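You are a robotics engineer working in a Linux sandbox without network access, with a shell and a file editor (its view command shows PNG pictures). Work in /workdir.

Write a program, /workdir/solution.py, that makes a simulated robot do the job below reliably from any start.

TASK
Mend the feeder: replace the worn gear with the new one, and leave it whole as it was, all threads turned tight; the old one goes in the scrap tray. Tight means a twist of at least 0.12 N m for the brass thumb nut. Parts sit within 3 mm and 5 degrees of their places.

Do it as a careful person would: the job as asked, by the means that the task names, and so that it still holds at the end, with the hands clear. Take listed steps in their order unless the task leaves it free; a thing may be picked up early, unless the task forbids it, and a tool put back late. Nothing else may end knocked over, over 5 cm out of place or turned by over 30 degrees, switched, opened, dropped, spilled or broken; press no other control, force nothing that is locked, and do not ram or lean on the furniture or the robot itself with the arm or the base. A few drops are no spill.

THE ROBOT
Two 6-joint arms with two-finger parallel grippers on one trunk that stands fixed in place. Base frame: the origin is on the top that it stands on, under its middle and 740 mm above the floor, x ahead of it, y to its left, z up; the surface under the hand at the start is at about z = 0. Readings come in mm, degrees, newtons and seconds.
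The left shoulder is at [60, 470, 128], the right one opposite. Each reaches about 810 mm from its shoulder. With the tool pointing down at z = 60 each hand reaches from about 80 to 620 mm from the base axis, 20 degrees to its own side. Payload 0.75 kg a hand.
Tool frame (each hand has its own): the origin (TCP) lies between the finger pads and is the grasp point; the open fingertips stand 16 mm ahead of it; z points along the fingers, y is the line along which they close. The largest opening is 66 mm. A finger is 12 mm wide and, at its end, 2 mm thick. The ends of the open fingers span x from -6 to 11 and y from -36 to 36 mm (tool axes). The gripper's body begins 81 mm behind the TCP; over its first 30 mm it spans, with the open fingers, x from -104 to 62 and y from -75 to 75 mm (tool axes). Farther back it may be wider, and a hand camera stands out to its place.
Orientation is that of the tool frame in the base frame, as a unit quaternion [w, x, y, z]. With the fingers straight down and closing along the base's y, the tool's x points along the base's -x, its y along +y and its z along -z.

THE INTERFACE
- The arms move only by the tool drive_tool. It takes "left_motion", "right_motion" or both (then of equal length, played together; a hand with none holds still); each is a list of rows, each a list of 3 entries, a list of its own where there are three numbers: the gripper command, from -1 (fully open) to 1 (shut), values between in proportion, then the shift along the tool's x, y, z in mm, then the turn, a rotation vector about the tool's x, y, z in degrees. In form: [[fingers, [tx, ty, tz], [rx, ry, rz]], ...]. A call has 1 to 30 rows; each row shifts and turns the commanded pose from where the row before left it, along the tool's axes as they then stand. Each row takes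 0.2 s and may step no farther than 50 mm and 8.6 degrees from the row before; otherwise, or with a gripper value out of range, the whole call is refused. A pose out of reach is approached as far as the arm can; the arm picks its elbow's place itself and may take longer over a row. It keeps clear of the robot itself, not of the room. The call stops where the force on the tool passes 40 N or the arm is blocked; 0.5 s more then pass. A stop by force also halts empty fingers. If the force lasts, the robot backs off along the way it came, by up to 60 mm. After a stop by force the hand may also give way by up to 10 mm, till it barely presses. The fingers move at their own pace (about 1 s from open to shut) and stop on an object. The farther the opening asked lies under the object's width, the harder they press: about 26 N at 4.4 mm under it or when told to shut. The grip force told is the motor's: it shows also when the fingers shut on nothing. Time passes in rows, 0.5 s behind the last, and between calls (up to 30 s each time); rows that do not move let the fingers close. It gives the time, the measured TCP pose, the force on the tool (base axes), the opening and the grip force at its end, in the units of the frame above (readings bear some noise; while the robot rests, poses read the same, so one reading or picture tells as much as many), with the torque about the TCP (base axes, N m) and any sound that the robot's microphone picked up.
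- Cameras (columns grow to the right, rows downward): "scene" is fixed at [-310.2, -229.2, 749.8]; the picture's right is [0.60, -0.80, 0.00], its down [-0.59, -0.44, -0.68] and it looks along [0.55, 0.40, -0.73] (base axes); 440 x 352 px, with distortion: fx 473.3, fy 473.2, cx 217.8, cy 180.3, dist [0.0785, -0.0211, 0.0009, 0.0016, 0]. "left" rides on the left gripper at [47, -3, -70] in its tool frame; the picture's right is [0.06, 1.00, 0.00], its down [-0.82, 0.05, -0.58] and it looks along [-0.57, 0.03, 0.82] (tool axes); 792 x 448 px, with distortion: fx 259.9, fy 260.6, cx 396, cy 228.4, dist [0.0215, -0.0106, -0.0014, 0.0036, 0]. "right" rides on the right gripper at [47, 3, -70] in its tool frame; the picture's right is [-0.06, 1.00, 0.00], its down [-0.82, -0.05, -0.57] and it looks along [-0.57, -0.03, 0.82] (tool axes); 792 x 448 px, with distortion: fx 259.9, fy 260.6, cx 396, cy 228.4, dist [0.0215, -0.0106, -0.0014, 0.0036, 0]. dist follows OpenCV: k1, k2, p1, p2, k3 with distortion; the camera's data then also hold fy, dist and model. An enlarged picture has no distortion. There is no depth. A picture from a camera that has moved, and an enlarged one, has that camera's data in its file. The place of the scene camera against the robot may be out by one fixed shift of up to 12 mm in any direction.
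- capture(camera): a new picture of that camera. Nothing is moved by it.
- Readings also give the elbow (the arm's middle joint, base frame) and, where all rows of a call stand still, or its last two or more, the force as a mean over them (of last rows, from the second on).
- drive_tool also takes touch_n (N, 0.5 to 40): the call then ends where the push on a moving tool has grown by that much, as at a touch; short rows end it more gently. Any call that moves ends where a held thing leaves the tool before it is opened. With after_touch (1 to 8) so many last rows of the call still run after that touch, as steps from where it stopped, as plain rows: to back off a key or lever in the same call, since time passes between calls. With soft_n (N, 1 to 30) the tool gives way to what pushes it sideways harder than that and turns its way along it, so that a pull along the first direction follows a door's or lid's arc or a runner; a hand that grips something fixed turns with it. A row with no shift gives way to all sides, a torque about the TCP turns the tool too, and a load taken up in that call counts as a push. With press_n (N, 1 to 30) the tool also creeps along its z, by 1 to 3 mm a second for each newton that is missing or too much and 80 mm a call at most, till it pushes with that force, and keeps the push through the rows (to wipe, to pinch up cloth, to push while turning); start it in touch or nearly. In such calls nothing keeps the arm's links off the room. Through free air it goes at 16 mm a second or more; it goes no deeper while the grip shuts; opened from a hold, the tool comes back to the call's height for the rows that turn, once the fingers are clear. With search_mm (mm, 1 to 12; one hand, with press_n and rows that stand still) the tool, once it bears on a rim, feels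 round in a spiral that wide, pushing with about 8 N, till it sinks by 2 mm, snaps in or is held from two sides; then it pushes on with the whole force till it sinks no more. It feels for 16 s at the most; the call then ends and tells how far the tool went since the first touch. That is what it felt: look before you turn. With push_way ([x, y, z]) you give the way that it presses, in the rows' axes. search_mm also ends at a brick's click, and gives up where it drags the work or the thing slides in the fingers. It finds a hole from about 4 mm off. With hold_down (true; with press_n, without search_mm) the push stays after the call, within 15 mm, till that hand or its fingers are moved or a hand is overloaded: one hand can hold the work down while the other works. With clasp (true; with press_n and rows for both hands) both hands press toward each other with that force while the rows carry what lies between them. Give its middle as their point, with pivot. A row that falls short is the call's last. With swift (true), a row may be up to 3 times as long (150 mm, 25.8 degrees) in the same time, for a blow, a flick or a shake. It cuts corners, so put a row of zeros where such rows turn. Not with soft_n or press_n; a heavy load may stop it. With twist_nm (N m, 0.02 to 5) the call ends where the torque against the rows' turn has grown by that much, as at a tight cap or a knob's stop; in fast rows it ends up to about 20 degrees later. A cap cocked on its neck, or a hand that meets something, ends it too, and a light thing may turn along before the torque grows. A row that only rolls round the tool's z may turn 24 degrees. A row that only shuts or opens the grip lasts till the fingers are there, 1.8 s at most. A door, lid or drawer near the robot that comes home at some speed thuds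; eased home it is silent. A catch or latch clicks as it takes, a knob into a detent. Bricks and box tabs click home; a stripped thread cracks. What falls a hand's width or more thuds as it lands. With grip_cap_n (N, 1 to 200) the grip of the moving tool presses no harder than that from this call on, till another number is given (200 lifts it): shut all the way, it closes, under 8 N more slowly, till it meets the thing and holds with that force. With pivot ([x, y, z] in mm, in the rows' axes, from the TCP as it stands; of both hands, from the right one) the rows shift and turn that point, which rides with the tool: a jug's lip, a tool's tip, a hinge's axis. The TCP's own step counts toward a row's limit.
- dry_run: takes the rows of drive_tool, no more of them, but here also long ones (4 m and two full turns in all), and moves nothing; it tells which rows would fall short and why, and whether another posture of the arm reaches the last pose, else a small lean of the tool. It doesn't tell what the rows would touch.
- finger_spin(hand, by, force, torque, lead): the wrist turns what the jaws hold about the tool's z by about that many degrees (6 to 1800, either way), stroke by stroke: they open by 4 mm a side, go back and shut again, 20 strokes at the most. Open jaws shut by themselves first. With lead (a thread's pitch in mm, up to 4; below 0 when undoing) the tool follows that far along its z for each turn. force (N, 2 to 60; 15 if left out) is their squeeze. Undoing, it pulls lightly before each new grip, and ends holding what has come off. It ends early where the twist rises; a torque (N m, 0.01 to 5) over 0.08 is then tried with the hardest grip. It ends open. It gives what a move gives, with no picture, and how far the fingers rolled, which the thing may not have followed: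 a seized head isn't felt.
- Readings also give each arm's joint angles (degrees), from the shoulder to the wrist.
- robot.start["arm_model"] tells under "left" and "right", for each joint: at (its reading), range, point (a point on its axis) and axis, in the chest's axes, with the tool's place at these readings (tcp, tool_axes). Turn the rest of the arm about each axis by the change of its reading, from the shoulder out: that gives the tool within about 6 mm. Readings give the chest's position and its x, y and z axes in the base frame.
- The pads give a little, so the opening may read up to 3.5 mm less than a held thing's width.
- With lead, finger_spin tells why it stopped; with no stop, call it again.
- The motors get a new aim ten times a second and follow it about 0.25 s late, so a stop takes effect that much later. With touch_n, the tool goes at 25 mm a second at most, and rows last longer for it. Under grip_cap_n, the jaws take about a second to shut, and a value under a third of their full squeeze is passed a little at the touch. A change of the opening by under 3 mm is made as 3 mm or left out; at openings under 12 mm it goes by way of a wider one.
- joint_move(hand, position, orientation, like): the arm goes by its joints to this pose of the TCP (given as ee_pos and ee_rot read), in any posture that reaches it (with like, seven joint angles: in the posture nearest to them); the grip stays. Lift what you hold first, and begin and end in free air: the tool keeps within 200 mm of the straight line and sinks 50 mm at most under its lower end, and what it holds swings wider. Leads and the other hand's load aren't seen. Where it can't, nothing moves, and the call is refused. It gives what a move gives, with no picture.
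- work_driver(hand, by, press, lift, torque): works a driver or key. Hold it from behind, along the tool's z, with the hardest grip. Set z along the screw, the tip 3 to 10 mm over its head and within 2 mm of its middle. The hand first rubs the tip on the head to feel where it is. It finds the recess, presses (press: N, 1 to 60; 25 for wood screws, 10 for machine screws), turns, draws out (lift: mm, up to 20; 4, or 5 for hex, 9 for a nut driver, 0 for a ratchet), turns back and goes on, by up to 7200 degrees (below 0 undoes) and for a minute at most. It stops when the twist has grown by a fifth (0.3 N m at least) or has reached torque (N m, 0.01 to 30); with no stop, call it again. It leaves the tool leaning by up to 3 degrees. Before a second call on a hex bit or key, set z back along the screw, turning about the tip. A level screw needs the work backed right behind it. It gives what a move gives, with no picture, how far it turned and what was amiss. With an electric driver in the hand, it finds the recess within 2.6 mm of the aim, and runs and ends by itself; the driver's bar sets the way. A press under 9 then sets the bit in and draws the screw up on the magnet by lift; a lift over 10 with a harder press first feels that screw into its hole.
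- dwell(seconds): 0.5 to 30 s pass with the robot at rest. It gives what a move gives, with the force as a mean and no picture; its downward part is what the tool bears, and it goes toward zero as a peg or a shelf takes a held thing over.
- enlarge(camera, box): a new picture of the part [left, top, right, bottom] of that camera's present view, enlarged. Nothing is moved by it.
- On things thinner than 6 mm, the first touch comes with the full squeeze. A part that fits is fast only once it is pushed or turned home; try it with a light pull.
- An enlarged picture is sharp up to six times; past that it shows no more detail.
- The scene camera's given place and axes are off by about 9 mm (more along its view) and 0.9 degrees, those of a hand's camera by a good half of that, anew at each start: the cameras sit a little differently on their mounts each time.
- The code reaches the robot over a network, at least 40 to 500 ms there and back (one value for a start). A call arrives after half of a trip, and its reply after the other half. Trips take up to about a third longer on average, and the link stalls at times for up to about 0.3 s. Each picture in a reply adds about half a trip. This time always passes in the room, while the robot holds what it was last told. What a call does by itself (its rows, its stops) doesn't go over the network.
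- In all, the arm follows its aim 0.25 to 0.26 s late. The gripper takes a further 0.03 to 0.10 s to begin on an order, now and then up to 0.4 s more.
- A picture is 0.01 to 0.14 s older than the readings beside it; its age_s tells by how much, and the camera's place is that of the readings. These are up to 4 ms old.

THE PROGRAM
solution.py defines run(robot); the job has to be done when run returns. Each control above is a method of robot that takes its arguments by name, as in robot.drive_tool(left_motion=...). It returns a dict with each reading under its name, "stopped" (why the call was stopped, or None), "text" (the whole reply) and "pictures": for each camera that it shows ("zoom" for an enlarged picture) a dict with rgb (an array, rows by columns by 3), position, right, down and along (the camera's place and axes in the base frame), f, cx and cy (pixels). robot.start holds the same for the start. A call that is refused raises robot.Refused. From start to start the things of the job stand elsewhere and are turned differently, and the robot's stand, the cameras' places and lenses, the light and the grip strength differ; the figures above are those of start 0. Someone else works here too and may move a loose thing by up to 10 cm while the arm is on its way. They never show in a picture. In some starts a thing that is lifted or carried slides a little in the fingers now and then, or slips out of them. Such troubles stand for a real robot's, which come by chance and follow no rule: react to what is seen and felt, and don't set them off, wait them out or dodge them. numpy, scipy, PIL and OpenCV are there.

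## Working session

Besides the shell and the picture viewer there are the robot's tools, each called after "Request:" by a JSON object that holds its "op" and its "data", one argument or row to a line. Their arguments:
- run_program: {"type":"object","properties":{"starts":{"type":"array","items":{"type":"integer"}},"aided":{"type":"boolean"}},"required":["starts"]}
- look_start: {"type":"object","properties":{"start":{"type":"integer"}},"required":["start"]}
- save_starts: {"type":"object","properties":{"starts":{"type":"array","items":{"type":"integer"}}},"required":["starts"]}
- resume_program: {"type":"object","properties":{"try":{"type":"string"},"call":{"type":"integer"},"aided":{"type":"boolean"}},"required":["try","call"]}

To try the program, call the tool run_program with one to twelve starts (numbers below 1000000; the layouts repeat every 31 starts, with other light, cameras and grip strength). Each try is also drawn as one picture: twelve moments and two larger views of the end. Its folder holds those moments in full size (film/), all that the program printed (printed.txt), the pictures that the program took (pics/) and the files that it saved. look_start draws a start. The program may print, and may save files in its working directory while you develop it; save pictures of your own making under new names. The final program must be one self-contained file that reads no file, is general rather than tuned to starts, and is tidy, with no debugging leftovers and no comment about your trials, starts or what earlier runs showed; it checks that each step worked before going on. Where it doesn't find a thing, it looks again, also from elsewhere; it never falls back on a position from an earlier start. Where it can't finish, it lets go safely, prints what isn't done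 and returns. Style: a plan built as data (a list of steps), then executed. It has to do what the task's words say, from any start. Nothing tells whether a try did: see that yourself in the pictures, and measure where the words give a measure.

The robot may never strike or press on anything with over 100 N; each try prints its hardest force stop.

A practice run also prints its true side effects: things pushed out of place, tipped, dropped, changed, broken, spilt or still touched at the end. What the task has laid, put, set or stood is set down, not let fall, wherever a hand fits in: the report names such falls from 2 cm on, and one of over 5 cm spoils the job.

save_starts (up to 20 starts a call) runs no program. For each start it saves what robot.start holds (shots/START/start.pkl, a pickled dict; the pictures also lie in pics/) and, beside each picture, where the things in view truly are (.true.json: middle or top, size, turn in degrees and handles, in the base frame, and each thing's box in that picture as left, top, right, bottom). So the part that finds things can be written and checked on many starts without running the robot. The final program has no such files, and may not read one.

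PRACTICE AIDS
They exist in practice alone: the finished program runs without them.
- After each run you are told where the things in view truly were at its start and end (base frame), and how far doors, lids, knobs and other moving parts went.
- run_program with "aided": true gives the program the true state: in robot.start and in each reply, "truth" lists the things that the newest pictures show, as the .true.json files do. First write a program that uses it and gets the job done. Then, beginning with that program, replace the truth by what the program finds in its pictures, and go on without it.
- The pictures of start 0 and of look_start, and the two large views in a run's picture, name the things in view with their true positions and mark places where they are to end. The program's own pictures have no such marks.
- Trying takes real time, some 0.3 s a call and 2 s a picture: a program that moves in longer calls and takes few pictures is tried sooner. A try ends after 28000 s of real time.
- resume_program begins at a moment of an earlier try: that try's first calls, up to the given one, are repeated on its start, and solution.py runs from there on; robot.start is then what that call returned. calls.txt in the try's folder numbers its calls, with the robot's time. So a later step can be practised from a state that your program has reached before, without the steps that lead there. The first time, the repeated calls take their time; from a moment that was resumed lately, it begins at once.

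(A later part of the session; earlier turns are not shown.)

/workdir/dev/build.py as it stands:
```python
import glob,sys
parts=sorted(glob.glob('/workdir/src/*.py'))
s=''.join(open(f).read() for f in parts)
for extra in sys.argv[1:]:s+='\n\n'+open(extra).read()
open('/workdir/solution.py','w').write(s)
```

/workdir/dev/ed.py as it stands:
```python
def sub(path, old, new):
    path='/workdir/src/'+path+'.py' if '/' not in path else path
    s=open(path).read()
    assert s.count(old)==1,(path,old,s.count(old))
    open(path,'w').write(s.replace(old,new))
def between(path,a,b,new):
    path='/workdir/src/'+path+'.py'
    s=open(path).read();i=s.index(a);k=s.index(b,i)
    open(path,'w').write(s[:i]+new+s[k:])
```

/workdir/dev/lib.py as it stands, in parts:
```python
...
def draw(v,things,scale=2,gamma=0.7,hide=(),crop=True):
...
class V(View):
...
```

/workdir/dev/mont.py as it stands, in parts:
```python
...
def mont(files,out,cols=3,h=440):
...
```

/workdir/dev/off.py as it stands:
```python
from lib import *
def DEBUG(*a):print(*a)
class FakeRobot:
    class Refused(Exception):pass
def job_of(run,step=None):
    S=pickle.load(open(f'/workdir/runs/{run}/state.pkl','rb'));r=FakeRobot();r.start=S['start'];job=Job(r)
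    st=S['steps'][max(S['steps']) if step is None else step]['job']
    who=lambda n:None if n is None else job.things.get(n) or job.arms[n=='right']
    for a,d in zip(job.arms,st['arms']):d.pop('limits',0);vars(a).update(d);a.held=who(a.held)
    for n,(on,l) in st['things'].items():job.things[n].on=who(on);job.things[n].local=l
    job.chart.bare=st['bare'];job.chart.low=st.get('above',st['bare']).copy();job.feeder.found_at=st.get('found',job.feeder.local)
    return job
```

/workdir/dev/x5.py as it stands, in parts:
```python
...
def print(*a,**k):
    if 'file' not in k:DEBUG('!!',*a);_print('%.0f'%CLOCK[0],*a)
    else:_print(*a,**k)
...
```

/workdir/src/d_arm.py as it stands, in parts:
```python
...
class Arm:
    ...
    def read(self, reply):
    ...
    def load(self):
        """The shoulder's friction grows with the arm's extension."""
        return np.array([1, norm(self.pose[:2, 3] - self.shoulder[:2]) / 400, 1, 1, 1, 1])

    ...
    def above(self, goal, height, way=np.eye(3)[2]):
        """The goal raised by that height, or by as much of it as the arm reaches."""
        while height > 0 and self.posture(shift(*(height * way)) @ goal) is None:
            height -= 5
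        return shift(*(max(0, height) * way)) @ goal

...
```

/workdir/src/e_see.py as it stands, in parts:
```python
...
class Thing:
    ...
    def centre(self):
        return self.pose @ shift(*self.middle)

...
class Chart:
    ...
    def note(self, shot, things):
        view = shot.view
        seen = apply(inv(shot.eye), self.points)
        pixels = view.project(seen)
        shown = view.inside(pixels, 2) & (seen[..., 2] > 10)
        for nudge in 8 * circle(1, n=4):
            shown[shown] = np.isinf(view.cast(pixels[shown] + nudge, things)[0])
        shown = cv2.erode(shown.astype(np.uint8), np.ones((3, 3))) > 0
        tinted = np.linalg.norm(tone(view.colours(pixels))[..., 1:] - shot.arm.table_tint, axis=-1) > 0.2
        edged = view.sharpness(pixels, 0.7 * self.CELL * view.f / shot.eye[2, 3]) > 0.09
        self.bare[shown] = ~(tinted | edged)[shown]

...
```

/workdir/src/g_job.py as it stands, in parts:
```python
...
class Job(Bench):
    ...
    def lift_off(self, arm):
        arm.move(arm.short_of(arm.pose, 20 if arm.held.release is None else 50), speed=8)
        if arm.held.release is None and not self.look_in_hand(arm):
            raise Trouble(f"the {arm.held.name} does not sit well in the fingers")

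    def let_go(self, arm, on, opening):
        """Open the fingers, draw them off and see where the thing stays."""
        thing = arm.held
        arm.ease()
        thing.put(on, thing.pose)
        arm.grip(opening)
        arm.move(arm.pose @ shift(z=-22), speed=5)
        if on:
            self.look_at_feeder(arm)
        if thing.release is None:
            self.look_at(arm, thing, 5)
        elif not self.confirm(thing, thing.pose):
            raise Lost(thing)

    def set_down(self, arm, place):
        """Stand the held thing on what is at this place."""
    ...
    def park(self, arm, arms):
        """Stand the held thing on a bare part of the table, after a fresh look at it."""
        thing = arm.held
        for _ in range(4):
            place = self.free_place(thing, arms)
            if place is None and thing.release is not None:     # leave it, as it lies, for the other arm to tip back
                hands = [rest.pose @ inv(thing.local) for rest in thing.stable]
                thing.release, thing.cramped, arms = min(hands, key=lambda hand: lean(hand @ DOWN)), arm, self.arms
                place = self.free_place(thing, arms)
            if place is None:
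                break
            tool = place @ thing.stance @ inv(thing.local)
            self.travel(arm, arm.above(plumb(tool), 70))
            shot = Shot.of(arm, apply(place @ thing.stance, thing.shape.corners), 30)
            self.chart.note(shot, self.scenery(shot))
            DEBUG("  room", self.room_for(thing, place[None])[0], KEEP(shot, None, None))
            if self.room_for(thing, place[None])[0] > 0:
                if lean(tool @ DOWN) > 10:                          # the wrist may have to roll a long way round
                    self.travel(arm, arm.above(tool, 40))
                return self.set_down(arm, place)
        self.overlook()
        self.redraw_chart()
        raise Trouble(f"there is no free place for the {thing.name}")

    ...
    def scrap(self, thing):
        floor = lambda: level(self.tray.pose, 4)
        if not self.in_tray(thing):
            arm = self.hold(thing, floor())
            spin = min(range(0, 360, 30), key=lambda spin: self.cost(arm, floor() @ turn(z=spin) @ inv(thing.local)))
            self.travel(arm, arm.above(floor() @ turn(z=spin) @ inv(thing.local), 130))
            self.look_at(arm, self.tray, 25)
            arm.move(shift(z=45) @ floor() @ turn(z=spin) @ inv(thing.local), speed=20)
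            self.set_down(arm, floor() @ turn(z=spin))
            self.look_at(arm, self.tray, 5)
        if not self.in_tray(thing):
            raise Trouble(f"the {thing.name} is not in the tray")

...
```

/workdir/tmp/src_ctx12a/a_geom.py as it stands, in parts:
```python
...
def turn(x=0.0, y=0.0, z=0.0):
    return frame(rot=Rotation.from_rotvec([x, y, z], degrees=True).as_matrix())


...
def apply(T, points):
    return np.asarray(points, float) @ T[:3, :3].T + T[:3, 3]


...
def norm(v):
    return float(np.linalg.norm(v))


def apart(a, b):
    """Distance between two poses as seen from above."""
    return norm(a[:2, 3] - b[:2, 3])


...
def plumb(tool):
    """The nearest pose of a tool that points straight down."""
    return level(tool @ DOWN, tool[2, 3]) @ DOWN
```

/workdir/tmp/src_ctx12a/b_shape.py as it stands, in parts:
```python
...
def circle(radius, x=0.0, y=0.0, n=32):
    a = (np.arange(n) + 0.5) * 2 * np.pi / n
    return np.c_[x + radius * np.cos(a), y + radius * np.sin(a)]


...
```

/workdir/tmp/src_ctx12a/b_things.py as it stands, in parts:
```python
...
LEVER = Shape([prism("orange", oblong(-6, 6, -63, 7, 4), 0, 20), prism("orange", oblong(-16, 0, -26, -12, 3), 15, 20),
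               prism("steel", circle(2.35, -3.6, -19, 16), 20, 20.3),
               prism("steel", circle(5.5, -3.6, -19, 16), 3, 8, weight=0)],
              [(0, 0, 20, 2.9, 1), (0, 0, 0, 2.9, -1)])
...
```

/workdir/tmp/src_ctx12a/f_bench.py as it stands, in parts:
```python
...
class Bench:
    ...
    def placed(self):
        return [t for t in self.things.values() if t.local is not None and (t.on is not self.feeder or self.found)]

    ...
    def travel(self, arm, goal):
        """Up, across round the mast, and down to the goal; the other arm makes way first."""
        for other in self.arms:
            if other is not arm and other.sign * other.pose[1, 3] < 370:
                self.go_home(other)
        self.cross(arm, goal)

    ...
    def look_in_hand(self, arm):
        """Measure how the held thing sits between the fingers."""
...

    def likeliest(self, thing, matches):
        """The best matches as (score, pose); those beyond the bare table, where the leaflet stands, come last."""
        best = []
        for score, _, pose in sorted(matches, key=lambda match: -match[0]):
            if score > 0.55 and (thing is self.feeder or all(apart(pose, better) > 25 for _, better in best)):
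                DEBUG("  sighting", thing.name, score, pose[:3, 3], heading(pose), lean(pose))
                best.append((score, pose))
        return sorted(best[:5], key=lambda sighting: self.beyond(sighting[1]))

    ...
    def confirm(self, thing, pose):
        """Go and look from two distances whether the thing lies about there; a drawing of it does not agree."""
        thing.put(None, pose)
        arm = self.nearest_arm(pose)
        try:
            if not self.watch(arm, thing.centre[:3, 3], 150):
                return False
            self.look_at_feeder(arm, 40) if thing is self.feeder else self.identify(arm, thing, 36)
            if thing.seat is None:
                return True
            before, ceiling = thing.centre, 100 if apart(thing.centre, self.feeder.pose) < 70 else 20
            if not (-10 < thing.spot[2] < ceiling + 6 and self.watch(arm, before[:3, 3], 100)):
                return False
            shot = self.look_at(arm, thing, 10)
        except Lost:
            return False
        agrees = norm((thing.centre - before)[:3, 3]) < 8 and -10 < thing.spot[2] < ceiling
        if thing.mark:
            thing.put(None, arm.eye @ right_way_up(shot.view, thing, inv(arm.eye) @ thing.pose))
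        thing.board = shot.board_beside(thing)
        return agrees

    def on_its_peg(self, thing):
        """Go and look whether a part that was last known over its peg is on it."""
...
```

View /workdir/runs/058_start80/film.png

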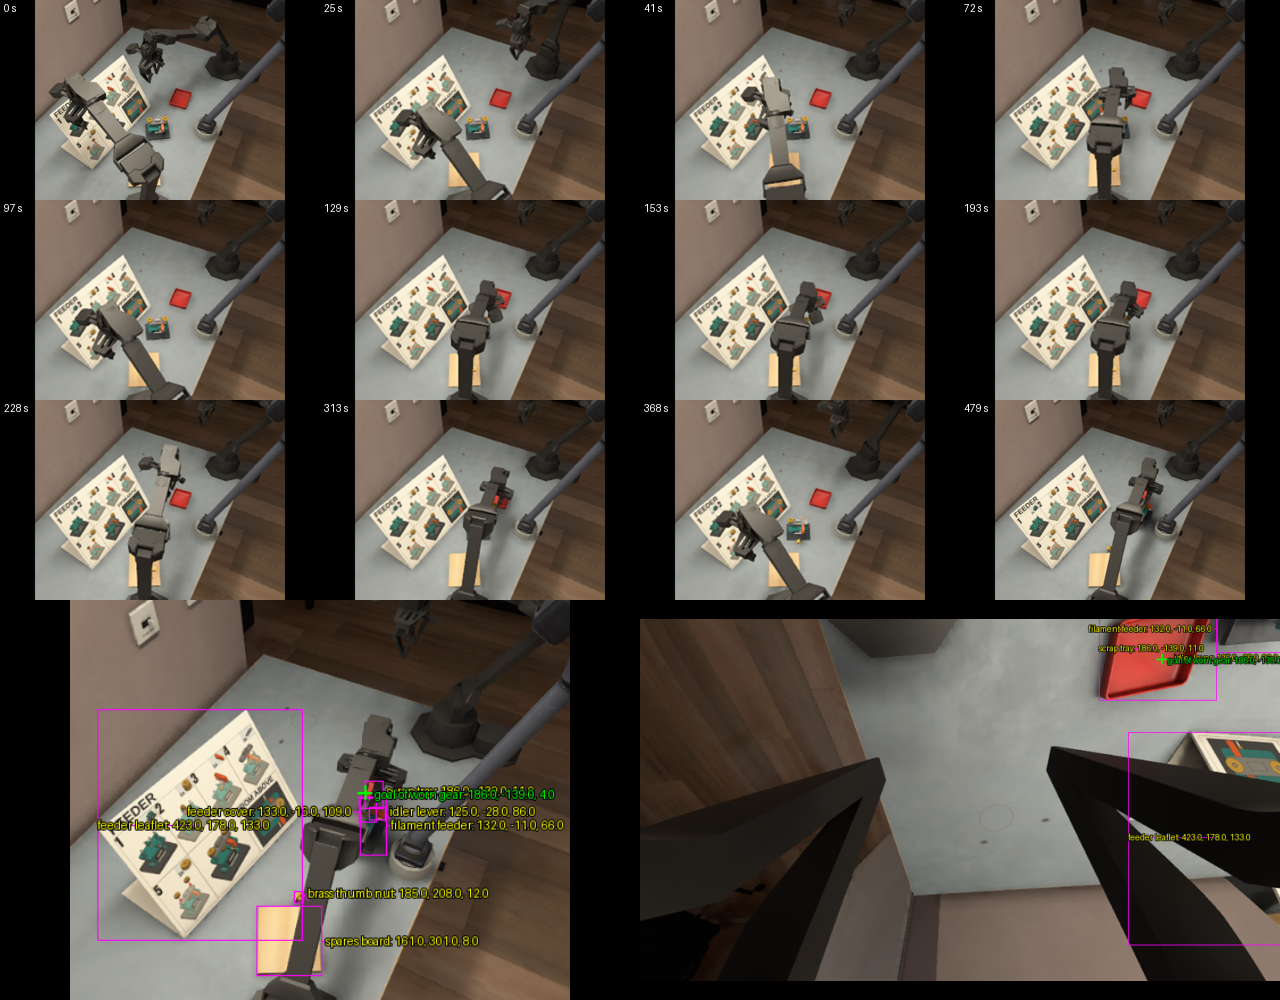

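```bash
cd /workdir; grep -v "TEXT stops\|lower\|overview\|settle" runs/059_start90/debug.txt | tail -150 | cut -c1-200; grep -n "def apart" -A4 src/a_geom.py
```

```text
896   lever 6 0.95 [-0.85  0.02  0.07 -0.09 -0.02  0.1 ] at [166.3  -31.38  58.16] #57
902   take lever [ 0.34 -0.63 -1.31  0.4  -0.25 -0.02] -1.40
903   opening 11.20
908   place lever 21.21 (array([ 192., -132.]), np.float64(89.99999999999999))
914   room 17.58 #58
921   down lever [ 194.45 -128.67   -1.27] 0.75
930   identify lever [  1.     1.     0.8    0.8    0.4    0.4  210.79 210.79 121.22 121.22 -23.36 -23.36] [ 168.09 -123.51   -1.15] 0.43 #59
946   cross [618   1 618   0 618   0 618   0 616   1 259 180  94 117  64 115] 8 ['#60', '#61']
954   lever 10 1.00 [ 0.57  0.48  1.04 -0.2  -0.28 -0.01] at [ 167.62 -122.94    0.06] #62
954   grip cost 45.51 slant 0.00 rest 0 to False room 8.99
960   lever 25 0.98 [-1.59 -0.39 -0.2   0.16  0.4   0.14] at [ 167.98 -124.53   -0.14] #63
963   lever 6 0.94 [ 0.7  -0.12 -0.34 -0.02  0.1   0.04] at [ 168.11 -123.83   -0.49] #64
972   take lever [ 0.22 -0.77 -0.62  0.65 -0.06 -0.14] -5.50
973   opening 11.20
976   in hand lever 0.83 [ 0.01 -0.14 -0.25 -0.11 -0.15  0.68] #65
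976   place lever 15.84 (array([96., 72.]), np.float64(150.0))
978     TEXT stopped in row 5 (right hand): the held thing left the tool; the commanded pose is now the measured one
978     STOPPED stopped in row 5 (right hand): the held thing left the tool; the commanded pose is now the measured one [ 171.58 -121.12  161.15]
1007   sighting lever 1.00 [ 150.68 -105.91   -4.29] 73.49 0.25
1014   identify lever [  1.     1.     0.8    0.8    0.43   0.43 214.12 214.12 122.36 122.36 -24.55 -24.55] [ 147.84 -104.49   -0.5 ] 0.32 #72
1032   cross [572   0 570   1 570   0 570   0 569   1 210 179 209 180  14  55] 8 ['#73', '#74']
1040   lever 10 0.98 [-0.14  0.28  1.1   0.14 -0.37  0.11] at [ 147.55 -104.56    0.5 ] #75
1040    found [ 173.04 -117.26   10.55] lean 0.40 from feeder [-88.18  24.93  10.55]
1044 == step 7 set_aside ('lever',) call 284
1044   grip cost 116.99 slant 16.00 rest 0 to 0.00 room 17.23
1051   lever 25 0.98 [-0.32  1.85 -0.12  0.28  0.34  0.01] at [ 145.68 -104.34    0.38] #76
1054   lever 6 0.92 [ 0.03 -0.18 -0.34  0.26  0.22 -0.04] at [ 145.86 -104.36    0.03] #77
1062   take lever [-0.15 -0.22  0.27 -0.17  0.38 -0.45] -2.90
1063   opening 11.20
1066   place lever 42.06 (array([ 228., -348.]), np.float64(-149.99999999999997))
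1077   room 19.99 #78
1085   down lever [ 224.92 -352.69   -1.15] 1.35
1095   identify lever [  1.     1.     0.77   0.77   0.43   0.43 213.59 213.59 106.23 106.23 -25.79 -25.79] [ 233.84 -378.74   -1.84] 0.95 #79
1107   cross [ 629    1  629    1  629    0  628    1  628    1  210  180 -122   81 -131  164] 8 ['#80', '#81']
1116   lever 10 0.97 [ 0.13  0.23  1.16 -0.01  0.03 -0.04] at [ 233.85 -379.02   -0.21] #82
1116   grip cost 103.72 slant 0.00 rest 0 to False room 19.91
1122   lever 25 0.99 [-0.25 -0.89 -0.72 -0.32 -0.27 -0.12] at [ 233.63 -378.12   -0.92] #83
1124   lever 6 0.94 [ 0.17 -0.2  -0.02 -0.07 -0.05  0.02] at [ 233.39 -378.03   -0.94] #84
1128   take lever [-0.07  0.65  0.88 -0.02 -0.11 -0.46] 4.20
1130   opening 11.20
1132   in hand lever 0.85 [-0.03 -0.16  0.45 -0.17 -0.13  0.83] #85
1132     route 9.57 5 [154.6  -10.93 138.74]
1143 !! DROP lever -5.20 2.38 111.06
1146    truth [([97.0, -88.0, 18.0], 32.0, 103)]
1175   sighting lever 0.70 [ 106.47 -118.91    5.59] 176.83 57.15
1175   sighting lever 0.61 [100.   -62.66   8.69] 167.37 90.33
1187   feeder 25 0.96 [-0.17  0.58 -0.31  0.11  0.03 -0.04] at [148.74 -29.23  -0.31] #92
1187   at feeder #93
1187   sighting lever 0.60 [102.73 -60.74   0.  ] 0.00 0.00
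1187   sighting lever 0.60 [122.95 -75.51   0.  ] 0.00 0.00
1205   identify lever [  0.74   0.74   0.62   0.62   0.46   0.45  54.28  54.28  50.83  50.83 -15.89 -17.85] [ 99.65 -60.91  15.57] 91.46 #94
1221   cross [497 104 494 102 491 103 330  76 330  75 329  78  32  91  32  91] 10 ['#95', '#96']
1231   lever 10 0.96 [-1.7   0.39 -3.96  0.12 -0.31 -0.02] at [ 118.91 -117.3    12.38] #97
1231    found [108.59 -89.67  18.89] lean 103.26 from feeder [-31.4   66.12  18.89]
1231   grip cost 144.59 slant 30.44 rest 90 to 18.00 room 11.59
1242   lever 25 1.00 [-0.02 -0.55  0.03  0.18 -0.63 -0.28] at [ 118.89 -116.75   12.47] #98
1245   lever 6 0.98 [ 0.59 -0.01  0.41  0.05 -0.49 -0.47] at [ 118.62 -116.64   11.82] #99
1252   take lever [-0.37  0.38  1.3   0.41  0.04  0.09] -6.10
1253   opening 12.50
1263   place lever inf False
1263   place lever 49.39 (array([ 36., -72.]), np.float64(29.999999999999996))
1263     route 22.93 7 [ 50.42 -78.98  99.52]
1276   room 0.00 #100
1276   place lever 79.19 (array([96., 72.]), np.float64(89.99999999999999))
1276     route 23.26 7 [109.25  81.    99.52]
1283   room 0.00 #101
1283   place lever 97.32 (array([60., 48.]), np.float64(119.99999999999999))
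1283     route 55.35 5 [66.98 62.42 99.52]
1287   room 0.00 #102
1287   place lever 121.30 (array([240., -12.]), np.float64(-59.999999999999986))
1287     route 57.26 7 [233.02 -26.42  99.52]
1297   room 0.00 #103
1330    found [ 144.65 -109.36  278.82] lean 74.11 from feeder [-66.79  45.27 278.82]
1330   place lever 40.69 (array([ 216., -336.]), np.float64(-120.00000000000001))
1338   room 0.00 #110
1338   place lever 41.37 (array([ 24., -72.]), np.float64(29.999999999999996))
1338     route 70.54 5 [ 38.42 -78.98  99.52]
1348   room 0.00 #111
1348   place lever 49.61 (array([   0., -288.]), np.float64(150.0))
1348     route 77.93 7 [  -1.17 -272.02   99.52]
1359   room 0.00 #112
1359   place lever 53.31 (array([ -36., -204.]), np.float64(89.99999999999999))
1365   room 0.00 #113
1394    found [ 139.36 -107.06  277.82] lean 74.05 from feeder [-62.1   48.62 277.82]
1394   place lever 41.37 (array([ 24., -72.]), np.float64(29.999999999999996))
1394     route 68.34 5 [ 38.42 -78.98  99.52]
1399     TEXT heard: thud | stopped in row 11 (right hand): the held thing left the tool; the commanded pose is now the measured one
1399     STOPPED stopped in row 11 (right hand): the held thing left the tool; the commanded pose is now the measured one [ 36.11 -75.8  162.5 ]
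1401     route 51.72 5 [ 200. -400.  300.]
1428   sighting lever 0.70 [ -27.15 -206.71    4.4 ] 116.73 0.76
1434   identify lever [  0.99   0.99   0.8    0.8    0.32   0.32 192.05 192.05 123.75 123.75 -83.36 -83.36] [ -29.95 -204.84   21.57] 172.97 #126
1450   cross [571 173 571 173 571 173 571 172 569 173 376   7 376   7 269 172] 10 ['#127', '#128']
1457   lever 10 0.98 [-1.86 -1.1  -0.69  0.27 -1.19 -0.01] at [ -30.49 -204.54   22.32] #129
1457    found [  -6.34 -187.8    15.36] lean 172.61 from feeder [-56.7  215.1   15.35]
1460 == step 7 set_aside ('lever',) call 459
1460   grip cost 695.16 slant 25.27 rest 180 to 140.00 room 17.61
1468   lever 25 0.99 [ 1.18  1.13  0.56 -0.06  0.77 -0.43] at [ -30.92 -206.09   21.69] #130
1470   lever 6 1.00 [-0.43 -0.03 -0.08  0.36  0.15  0.05] at [ -31.09 -205.69   21.74] #131
1473   take lever [-0.39  0.48  1.28 -0.28  0.26  0.06] 4.40
1474   opening 11.00
1477   place lever inf False
1477   place lever 79.75 (array([96., 72.]), np.float64(180.0))
1485   room 22.40 #132
1492   down lever [97.85 72.42 16.76] 179.92
1506   identify lever [  1.     1.     0.47   0.47   0.43   0.43 201.38 201.38  -8.64  -8.64 -25.27 -25.27] [62.42 63.79 19.44] 179.15 #133
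1521   cross [597 178 596 179 596 179 596 179 596 177 253   1  18  59 -73 110] 8 ['#134', '#135']
1536   lever 10 0.96 [1.84 0.94 0.57 0.47 0.1  0.28] at [63.33 65.12 19.66] #136
1536   grip cost 291.06 slant 0.00 rest 180 to 128.00 room 11.88
1541   lever 25 0.94 [-0.09 -0.27  0.04  0.06 -0.16 -0.07] at [63.59 65.21 19.62] #137
1543   lever 6 0.98 [ 0.01 -0.43 -0.02 -0.13 -0.05 -0.07] at [64.02 65.21 19.64] #138
1548   take lever [ 0.6   0.44  0.21 -0.39  0.04  0.  ] -3.10
1550   opening 10.80
1553   place lever 50.07 (array([120., 108.]), np.float64(-30.00000000000003))
1564   room 21.58 #139
1584   down lever [118.49 104.6    0.33] 127.57
1605   identify lever [  0.95   0.95   0.56   0.56   0.55   0.55 157.36 157.36  27.07  27.07  19.12  19.12] [147.27 103.14   5.43] 89.08 #140
1622   cross [459  89 459  89 457  89 449  90 440  94 282  82 253  96 125  55] 8 ['#141', '#142']
1629   lever 10 0.97 [-0.96  0.54 -0.44 -0.02 -0.59  0.03] at [147.94 103.17   6.37] #143
1629   grip cost 147.69 slant 16.00 rest 90 to 28.00 room 20.77
1638   lever 25 0.82 [ 1.73 -1.16 -3.09  0.22 -0.56 -0.24] at [148.42 106.42   4.61] #144
1640   lever 6 0.67 [-1.38 -0.26  0.81 -0.18  0.2  -0.08] at [147.82 105.86   6.02] #145
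1654   take lever [-0.14 -0.23  0.68 -0.46  0.7  -0.18] -2.70
1655   opening 12.50
1658   place lever 7.74 (array([120.,  96.]), np.float64(-30.00000000000003))
1662   room 20.00 #146
1673   down lever [119.35  96.51  -0.44] 27.93
1685   identify lever [  0.92   0.92   0.78   0.78   0.5    0.5  174.38 174.38 111.95 111.95  -1.83  -1.83] [136.57  79.05  -0.23] 0.91 #147
1701   cross [560   1 560   1 558   2 558   1 558   1 387 179 387 179 231 179] 10 ['#148', '#149']
1709   lever 10 0.94 [-0.83  0.92  0.67  0.03 -0.72  0.17] at [137.79  79.28   0.63] #150
1709   grip cost 14.63 slant 0.00 rest 0 to False room 17.26
1714   lever 25 0.95 [-1.59  0.1  -0.15 -0.08 -0.05  0.17] at [138.71  80.58   0.46] #151
1716   lever 6 0.97 [ 0.05  0.13 -0.09 -0.01 -0.12  0.08] at [138.8   80.47   0.37] #152
1725   take lever [-0.15 -0.23  0.5  -0.3  -0.03 -0.02] -3.30
1726   opening 11.20
1728   in hand lever 0.90 [0.17 0.02 0.3  0.14 0.29 0.54] #153
1734 !! DROP lever -6.04 -18.81 142.36
1736     TEXT heard: thud, thud
1736    truth [([353.0, -12.0, -733.0], 178.0, 64)]
1769   feeder 25 0.98 [-0.09  0.4   0.12  0.07 -0.01 -0.01] at [148.95 -29.1    0.12] #160
1769   at feeder #161
1769   sighting lever 0.60 [ 123.21 -146.56    0.  ] 0.00 0.00
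1790   identify lever [   0.      0.      0.      0.      0.      0.   -109.11 -134.9  -163.83 -172.11 -179.32 -182.54] [  95.1  -147.34    5.98] 88.49 #162
1806   cross [] 0 []
1835   feeder 25 0.99 [-0.22 -0.66  0.2  -0.03  0.03  0.03] at [150.11 -28.71   0.2 ] #169
1835   at feeder #170
1835   sighting lever 0.60 [ 116.12 -146.56    0.  ] 0.00 0.00
1856   identify lever [   0.      0.      0.      0.      0.      0.   -108.26 -134.22 -134.27 -162.65 -166.36 -175.08] [  94.59 -147.64    7.57] 89.99 #171
1872   cross [] 0 []
1901   feeder 25 0.98 [ 0.17  0.18  0.01 -0.08 -0.01  0.03] at [149.58 -28.49   0.02] #178
1901   at feeder #179
77:def apart(a, b):
78-    """Distance between two poses as seen from above."""
79-    return norm(a[:2, 3] - b[:2, 3])
80-
81-
```

View /workdir/runs/059_start90/film.png

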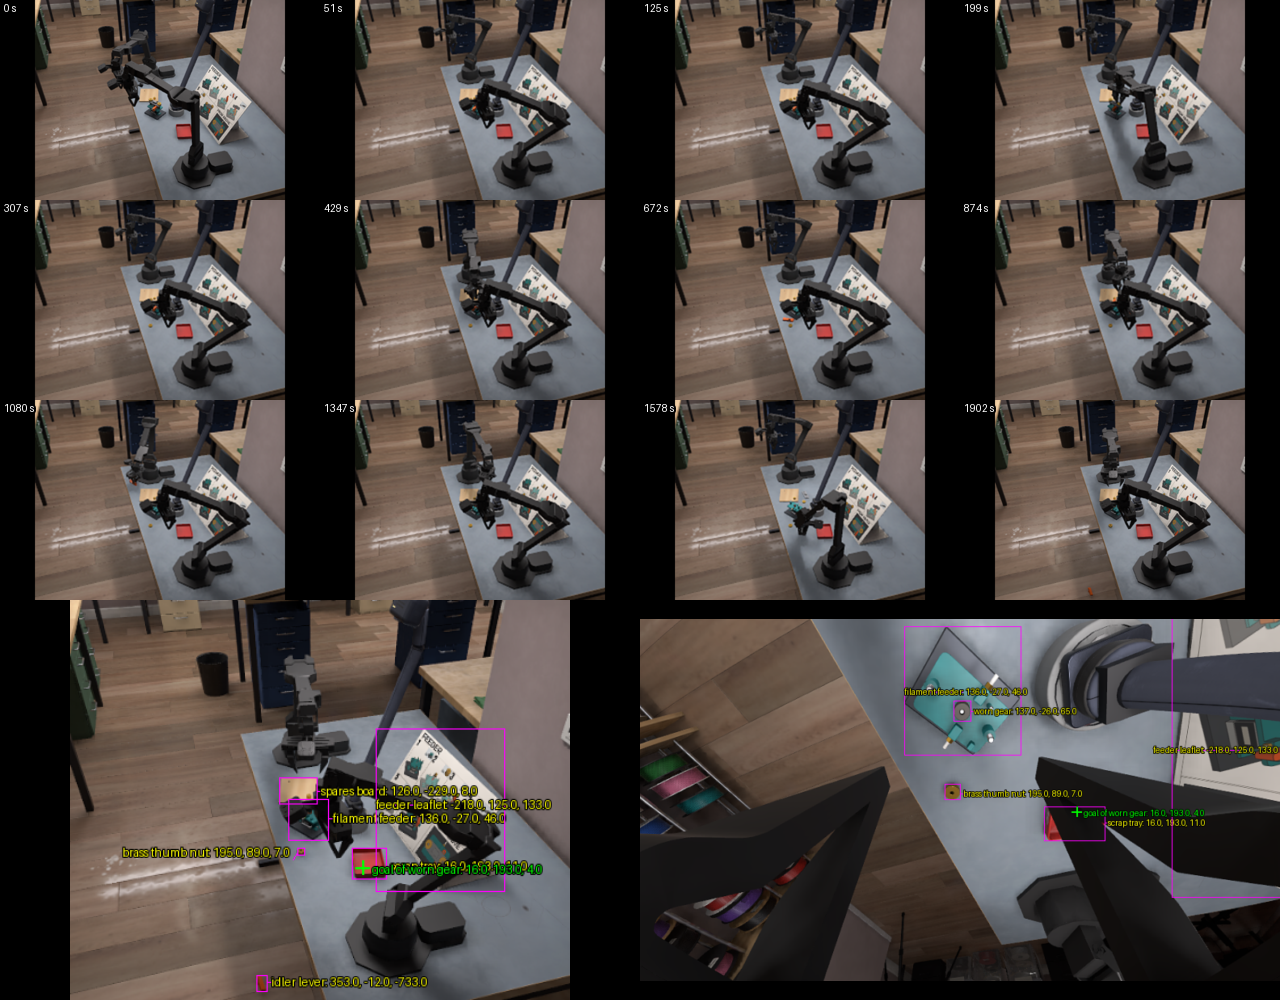

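```bash
cd /workdir/dev; cat > t30.py <<'E'
from off import *
L=pickle.load(open('/workdir/runs/059_start90/log.pkl','rb'))
job=job_of('059_start90')
exec(open('t24.py').read().split('ims=[]')[0].split('from off import *')[1]) if 0 else 0
E
cat show.py; sed -n 1,20p t24.py
```

```text
from lib import *
# usage: show.py run idx... [-h height] [-c cols] [-p] (plain) [-f] (full)
args=sys.argv[2:];h=380;cols=3;plain='-p' in args;full='-f' in args;args=[a for a in args if a not in('-p','-f')]
if '-h' in args:i=args.index('-h');h=int(args[i+1]);del args[i:i+2]
if '-c' in args:i=args.index('-c');cols=int(args[i+1]);del args[i:i+2]
L=load(sys.argv[1]);TH={t.name:t for t in make_things()};ims=[]
for i in args:
    e=L[int(i)];v=V(e)
    if e['T'] is None or plain:im=(255*(v.rgb/255.)**0.75).astype(np.uint8)[:,:,::-1].copy()
    else:
        hide=[(finger_shape(round(e['w'])),inv(e['cam']))]+[(TH[n].shape,T) for n,T in e['things'].items() if n not in(e['tag'],'scrap tray')]
        im=draw(v,[(TH[e['tag']].shape,e['T'])],hide=hide,crop=not full)
    im=cv2.resize(im,(im.shape[1]*h//im.shape[0],h),interpolation=cv2.INTER_AREA);cv2.putText(im,'#%s %s t%.0f'%(i,e['tag'],e['t']),(4,16),0,.55,(0,255,255),1);ims.append(im)
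mont(ims,'/workdir/tmp/m.png',cols,h)
from off import *
import time,re
class FS(Shot):
    def __init__(s,e,arm):s.view=V(e);s.arm=arm;s._eye=e['pose']@e['cam'];s.fingers=finger_shape(round(e['w']))
    eye=property(lambda s:s._eye)
def cases(run):
    last=None
    for l in open(f'/workdir/runs/{run}/debug.txt'):
        if 'identify' in l:last=int(l.split('#')[-1])
        if ' cross ' in l:yield [last]+[int(x) for x in re.findall(r"#(\d+)",l)]
def refit(job,shot,thing,poses,slack,tilt,keep=2):
    others,about=job.scenery(shot,[thing]),shift(*thing.middle)
    seen,share,_=shot.view.locate(thing.shape,[inv(shot.eye)@p for p in poses],slack,[5,5,5,tilt,tilt,tilt],others,about,keep)
    return (2*share-1)*shot.view.outline(thing.shape,seen,others)[3].sum(),shot.eye@seen
ims=[]
for run in sys.argv[1:]:
  job=job_of(run,7);L=load(run);th=job.things['lever']
  for c in list(cases(run))[:int(40)]:
    e=L[c[0]];arm=job.arms[e['h']=='right'];shots=[FS(L[i],arm) for i in c]
    if len(c)==3:shots[1]._eye=shots[2].eye@L[c[2]]['T']@inv(L[c[1]]['T'])
```

```bash
cd /workdir/dev; python3 show.py 059_start90 99 100 101 102 103 110 -f -c 3
```

```text
(no output)
```

View /workdir/tmp/m.png

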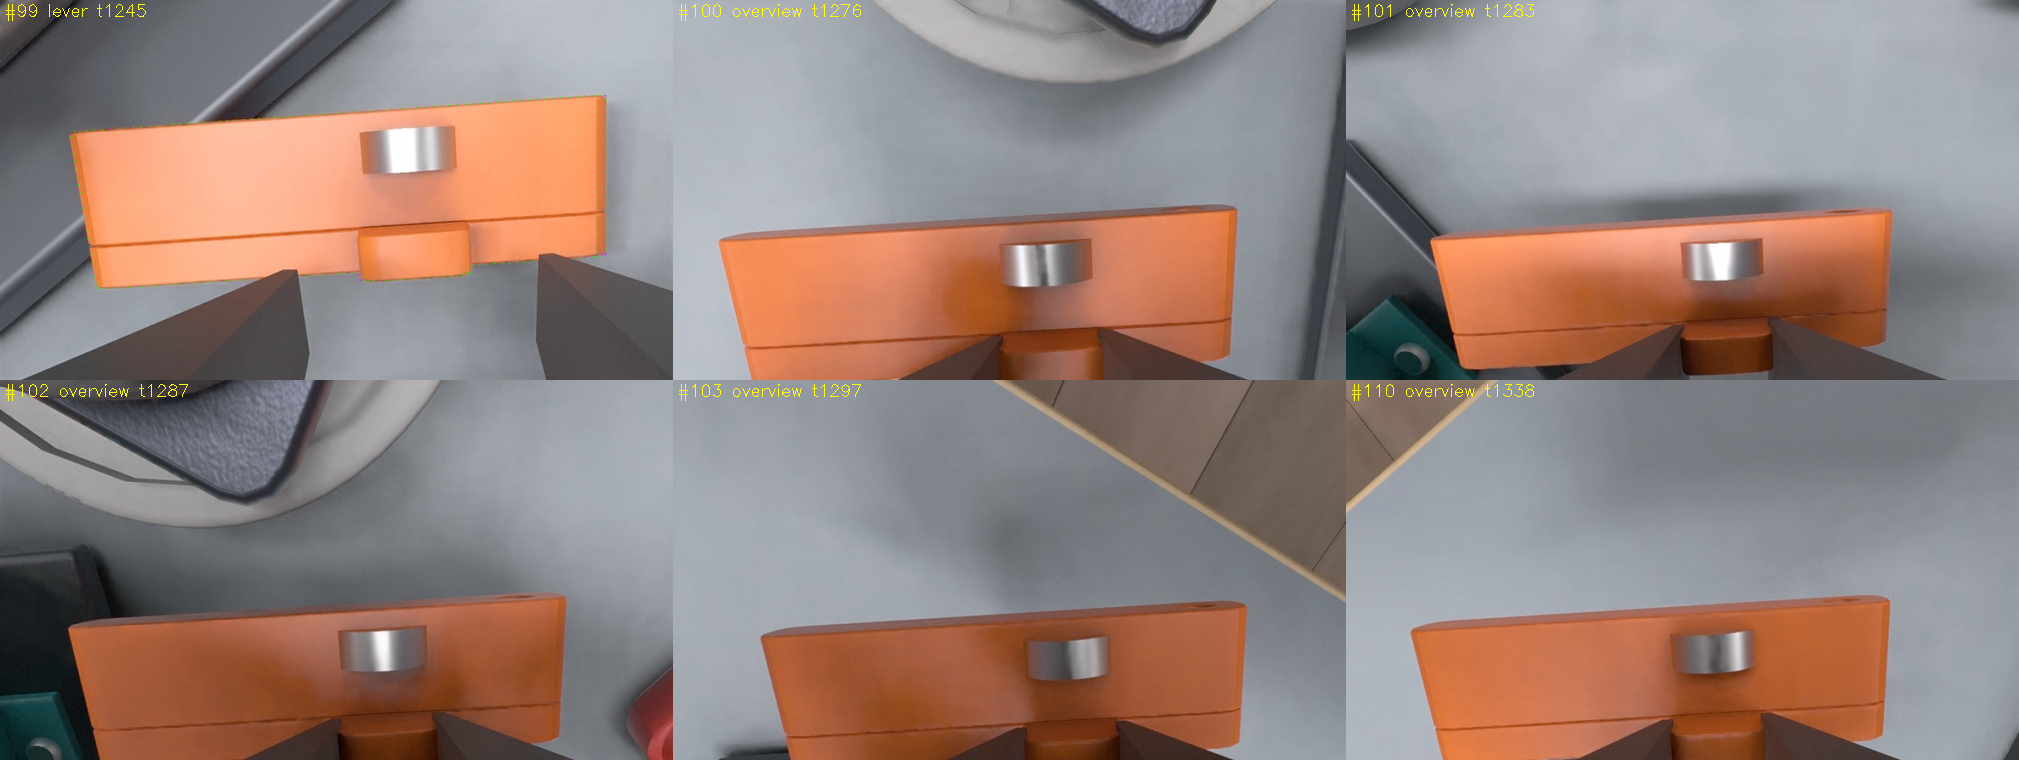

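```bash
cd /workdir/dev; cat > t30.py <<'E'
from lib import *
L=load('059_start90');ims=[]
for i in (100,103,110):
    e=L[i];ims.append(cv2.resize(draw(V(e),[(LEVER,e['things']['lever'])],crop=False),(660,373)));print(V(e).f)
mont(ims,'/workdir/tmp/m.png',3,373)
E
python3 t30.py; grep -n "def circle" -A5 ../src/a_geom.py ../src/b_shape.py
```

```text
804.2
759.2
749.4
../src/b_shape.py:25:def circle(radius, x=0.0, y=0.0, n=32):
../src/b_shape.py-26-    a = (np.arange(n) + 0.5) * 2 * np.pi / n
../src/b_shape.py-27-    return np.c_[x + radius * np.cos(a), y + radius * np.sin(a)]
../src/b_shape.py-28-
../src/b_shape.py-29-
../src/b_shape.py-30-def oblong(x0, x1, y0, y1, corner=0.0, n=3):
```

View /workdir/tmp/m.png

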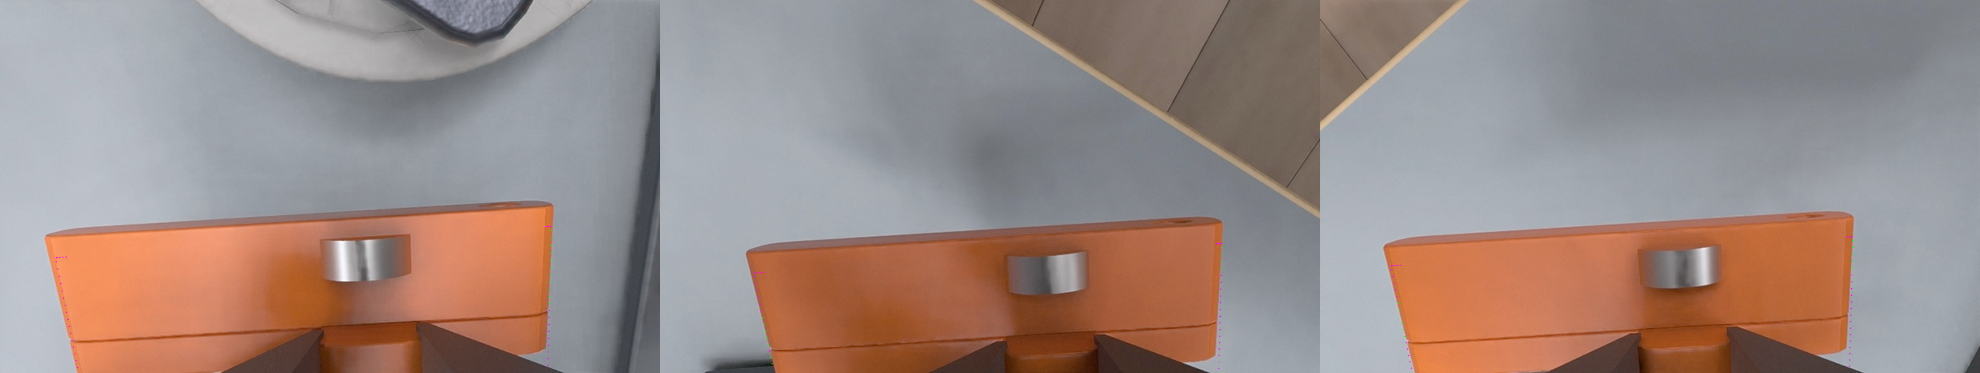

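```bash
cd /workdir; PYTHONPATH=dev python3 - <<'E'
from ed import *
sub('e_see','''        for nudge in 8 * circle(1, n=4):
''','''        unmeasured = shot.arm.held and shot.arm.held.release is not None
        for nudge in np.vstack([circle(8, n=4), circle(0.08 * view.f, n=8 if unmeasured else 0)]):
''')
sub('g_job','''        thing = arm.held
        if thing.release is None:
            self.look_in_hand(arm)
        goal = place @ thing.stance''','''        thing = arm.held
        goal = place @ thing.stance''')
sub('g_job','''            self.travel(arm, arm.above(plumb(tool), 70))
''','''            self.travel(arm, arm.above(plumb(tool), 70))
            if thing.release is None:
                self.look_in_hand(arm)
''')
sub('g_job','''            self.set_down(arm, floor() @ turn(z=spin))
''','''            self.look_in_hand(arm)
            self.set_down(arm, floor() @ turn(z=spin))
''')
sub('f_bench','''            if score > 0.55 and (thing is self.feeder or all(apart(pose, better) > 25 for _, better in best)):
''','''            distinct = thing is self.feeder or all(apart(pose, better) > 25 for _, better in best)
            if score > 0.55 and distinct and not self.mistaken(thing, pose):
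''')
sub('f_bench','''    def likeliest(self, thing, matches):
''','''    def mistaken(self, thing, pose):
        """Whether what looks like a part in this pose is another part, which is known to be there."""
        middle = apply(pose, thing.middle)
        return any(norm(middle[:2] - other.centre[:2, 3]) < 10 and abs(middle[2] - other.centre[2, 3]) < 11
                   for other in self.placed() if other is not thing and other.period == thing.period == 0)

    def likeliest(self, thing, matches):
''')
sub('f_bench','''        return agrees

''','''        return agrees and not self.mistaken(thing, thing.pose)

''')
E
python3 - <<'E'
import numpy as np
n=0
print((np.arange(n)+0.5)*2*np.pi/n)
E
```

```text
[]
```

```bash
cd /workdir; python3 dev/build.py dev/xh.py dev/x11.py
```

```text
(no output)
```

Request:
{"op": "resume_program", "data": {
  "try": "044_start80",
  "call": 118,
  "aided": true
}}

```text
start 80: the program ran to its end; ended at 1385 s after 580 calls; force stops 0; side effects: none; picture: runs/060_start80/film.png
truly, at the start (base frame, mm): filament feeder middle [200.0, 104.0, 46.0], turned -147.0 degrees; idler lever middle [183.0, 103.0, 68.0], turned -147.0 degrees; feeder cover middle [200.0, 104.0, 89.0], turned -147.0 degrees; brass thumb nut middle [229.0, 123.0, 93.0], turned -147.0 degrees; brass thumb nut middle [171.0, 84.0, 93.0], turned -147.0 degrees; scrap tray top [184.0, -128.0, 4.0], turned -84.0 degrees; scrap tray middle [184.0, -128.0, 11.0], turned -84.0 degrees; feeder leaflet middle [423.0, 178.0, 133.0], turned -98.0 degrees; spares board middle [161.0, 301.0, 8.0], turned -60.0 degrees
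truly, at the end (base frame, mm): filament feeder middle [195.0, 105.0, 46.0], turned -152.0 degrees; new gear middle [121.0, 288.0, 16.0], turned -143.0 degrees; idler lever middle [177.0, 106.0, 69.0], turned -151.0 degrees; feeder cover middle [195.0, 105.0, 89.0], turned -152.0 degrees; brass thumb nut middle [226.0, 122.0, 93.0], turned -152.0 degrees; brass thumb nut middle [96.0, 184.0, 7.0], turned 87.0 degrees; scrap tray top [184.0, -128.0, 4.0], turned -84.0 degrees; spares board middle [160.0, 302.0, 8.0], turned -61.0 degrees; feeder leaflet middle [423.0, 178.0, 133.0], turned -98.0 degrees; scrap tray middle [184.0, -128.0, 11.0], turned -84.0 degrees
resume /workdir/runs/044_start80/state.pkl 3 0.0
Trouble: the first nut was dropped.
round 0 ok cpu 111 s 319
Trouble: the first nut was dropped.
round 1 ok cpu 65 s 92
Trouble: the first nut was dropped.
round 2 ok cpu 92 s 162
Trouble: the first nut was dropped.
round 3 ok cpu 93 s 163
Trouble: the first nut was dropped.
round 4 ok cpu 17 s 47
Trouble: the first nut was dropped.
round 5 ok cpu 15 s 44
```

```bash
cd /workdir; grep -h "== step 9" runs/044_start7[24]/debug.txt runs/044_start80/debug.txt; grep "DROP\|truth\|found\|mark\|grip cost" runs/060_start80/debug.txt | cut -c1-170 | head -70
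```

```text
438 == step 9 fit ('new gear',) call 297
515 == step 9 fit ('new gear',) call 301
471 == step 9 fit ('new gear',) call 318
207 !! DROP first nut 29.67 -5.19 141.36
210    truth [([226.0, 122.0, 93.0], -152.0, 0), ([151.0, 146.0, 13.0], -145.0, 147)]
308   mark 2.84
308    found [152.52 140.28   9.7 ] lean 42.36 from feeder [ 21.78 -53.06   9.69]
308   grip cost 232.33 slant 16.00 rest 43 to 0.00 room 4.50
362   mark 11.83
362   grip cost 273.71 slant 32.00 rest 180 to 98.00 room 9.22
409   grip cost 170.48 slant 0.00 rest 90 to 40.00 room 15.57
453   grip cost 117.27 slant 0.00 rest 43 to 0.00 room 15.36
496   mark 0.78
496   grip cost 12.68 slant 0.00 rest 0 to False room 11.77
531   grip cost 0.99 slant 0.00 rest 0 to False room 13.93
558 !! DROP first nut -19.98 -15.25 148.70
560    truth [([226.0, 122.0, 93.0], -152.0, 0), ([235.0, 175.0, 10.0], 33.0, 46)]
652    found [235.81 170.19   9.28] lean 45.79 from feeder [-66.38 -45.4    9.29]
656   grip cost 197.49 slant 16.00 rest 43 to 43.00 room 10.67
712   grip cost 146.81 slant 16.00 rest 90 to 24.00 room 14.44
764   mark 0.92
764   grip cost 0.59 slant 0.00 rest 0 to False room 13.97
786 !! DROP first nut 5.45 17.07 105.49
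789    truth [([226.0, 122.0, 93.0], -152.0, 0), ([224.0, 49.0, 7.0], 36.0, 0)]
913   mark 0.89
913    found [223.37  45.08   6.66] lean 0.58 from feeder [-2.32 63.23  6.65]
913   grip cost 84.68 slant 0.00 rest 0 to False room 6.46
952   grip cost 0.69 slant 0.00 rest 0 to False room 13.93
973 !! DROP first nut -13.33 0.78 140.23
976    truth [([226.0, 122.0, 93.0], -152.0, 0), ([206.0, 108.0, 105.0], 154.0, 0)]
1104   mark 1.54
1104    found [205.21 105.21 105.49] lean 0.75 from feeder [-11.34   2.2  105.5 ]
1104   grip cost 3.42 slant 0.00 rest 0 to False room 8.31
1140   grip cost 2.17 slant 0.00 rest 0 to False room 13.93
1158 !! DROP first nut 18.63 -0.27 128.15
1160    truth [([226.0, 122.0, 93.0], -152.0, 0), ([105.0, 196.0, 7.0], 39.0, 180)]
1207   mark 23.96
1207    found [105.95 193.73   6.56] lean 179.26 from feeder [  41.96 -119.69    6.62]
1210   grip cost 254.41 slant 32.00 rest 180 to 98.00 room 9.25
1264   grip cost 173.94 slant 0.00 rest 90 to 40.00 room 10.66
1310   mark 1.03
1310   grip cost 5.23 slant 0.00 rest 0 to False room 13.14
1331 !! DROP first nut -10.63 -7.50 135.66
1333    truth [([226.0, 122.0, 93.0], -152.0, 0), ([96.0, 184.0, 7.0], 87.0, 0)]
1378   mark 0.88
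1378    found [ 97.13 181.75   6.55] lean 0.89 from feeder [  54.98 -112.48    6.62]
```

Request:
{"op": "resume_program", "data": {
  "try": "044_start74",
  "call": 301,
  "aided": true
}}

```text
start 74: the program ran to its end; ended at 1630 s after 512 calls; force stops 1, the hardest at 45 N; side effects: feeder base is still touched; picture: runs/061_start74/film.png
truly, at the start (base frame, mm): filament feeder middle [209.0, 31.0, 46.0], turned -63.0 degrees; new gear middle [138.0, 230.0, 16.0], turned 102.0 degrees; idler lever middle [208.0, 14.0, 68.0], turned -63.0 degrees; feeder cover middle [209.0, 31.0, 89.0], turned -63.0 degrees; brass thumb nut middle [193.0, 62.0, 93.0], turned -63.0 degrees; brass thumb nut middle [225.0, 0.0, 93.0], turned -63.0 degrees; worn gear middle [209.0, 31.0, 65.0], turned -63.0 degrees; scrap tray top [167.0, -121.0, 4.0], turned -71.0 degrees; feeder leaflet middle [396.0, 133.0, 133.0], turned -89.0 degrees; spares board middle [154.0, 252.0, 8.0], turned -126.0 degrees; scrap tray middle [167.0, -121.0, 11.0], turned -71.0 degrees
truly, at the end (base frame, mm): filament feeder middle [205.0, 36.0, 46.0], turned -60.0 degrees; new gear middle [63.0, 12.0, 8.0], turned 119.0 degrees; idler lever middle [49.0, 152.0, 10.0], turned 0.0 degrees; feeder cover middle [216.0, 374.0, 9.0], turned -60.0 degrees; brass thumb nut middle [111.0, 135.0, 7.0], turned 60.0 degrees; brass thumb nut middle [207.0, 167.0, 7.0], turned 91.0 degrees; worn gear middle [167.0, -124.0, 11.0], turned -11.0 degrees; scrap tray top [167.0, -121.0, 4.0], turned -71.0 degrees; scrap tray middle [167.0, -121.0, 11.0], turned -71.0 degrees; spares board middle [154.0, 252.0, 8.0], turned -126.0 degrees; feeder leaflet middle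 [396.0, 133.0, 133.0], turned -89.0 degrees
resume /workdir/runs/044_start74/state.pkl 9 0.0
Trouble: the new gear was dropped.
round 0 ok cpu 48 s 183
Trouble: the new gear was dropped.
round 1 ok cpu 69 s 279
Trouble: the new gear was dropped.
Trouble: the fingers do not get round the new gear.
round 2 ok cpu 71 s 286
Trouble: the new gear is not to be seen.
Trouble: the new gear was dropped.
round 3 ok cpu 32 s 77
Trouble: a place is out of the left arm's reach.
Trouble: a place is out of the right arm's reach.
Trouble: a place is out of the left arm's reach.
Trouble: a place is out of the left arm's reach.
Trouble: a place is out of the left arm's reach.
Trouble: a place is out of the left arm's reach.
cannot drop
```

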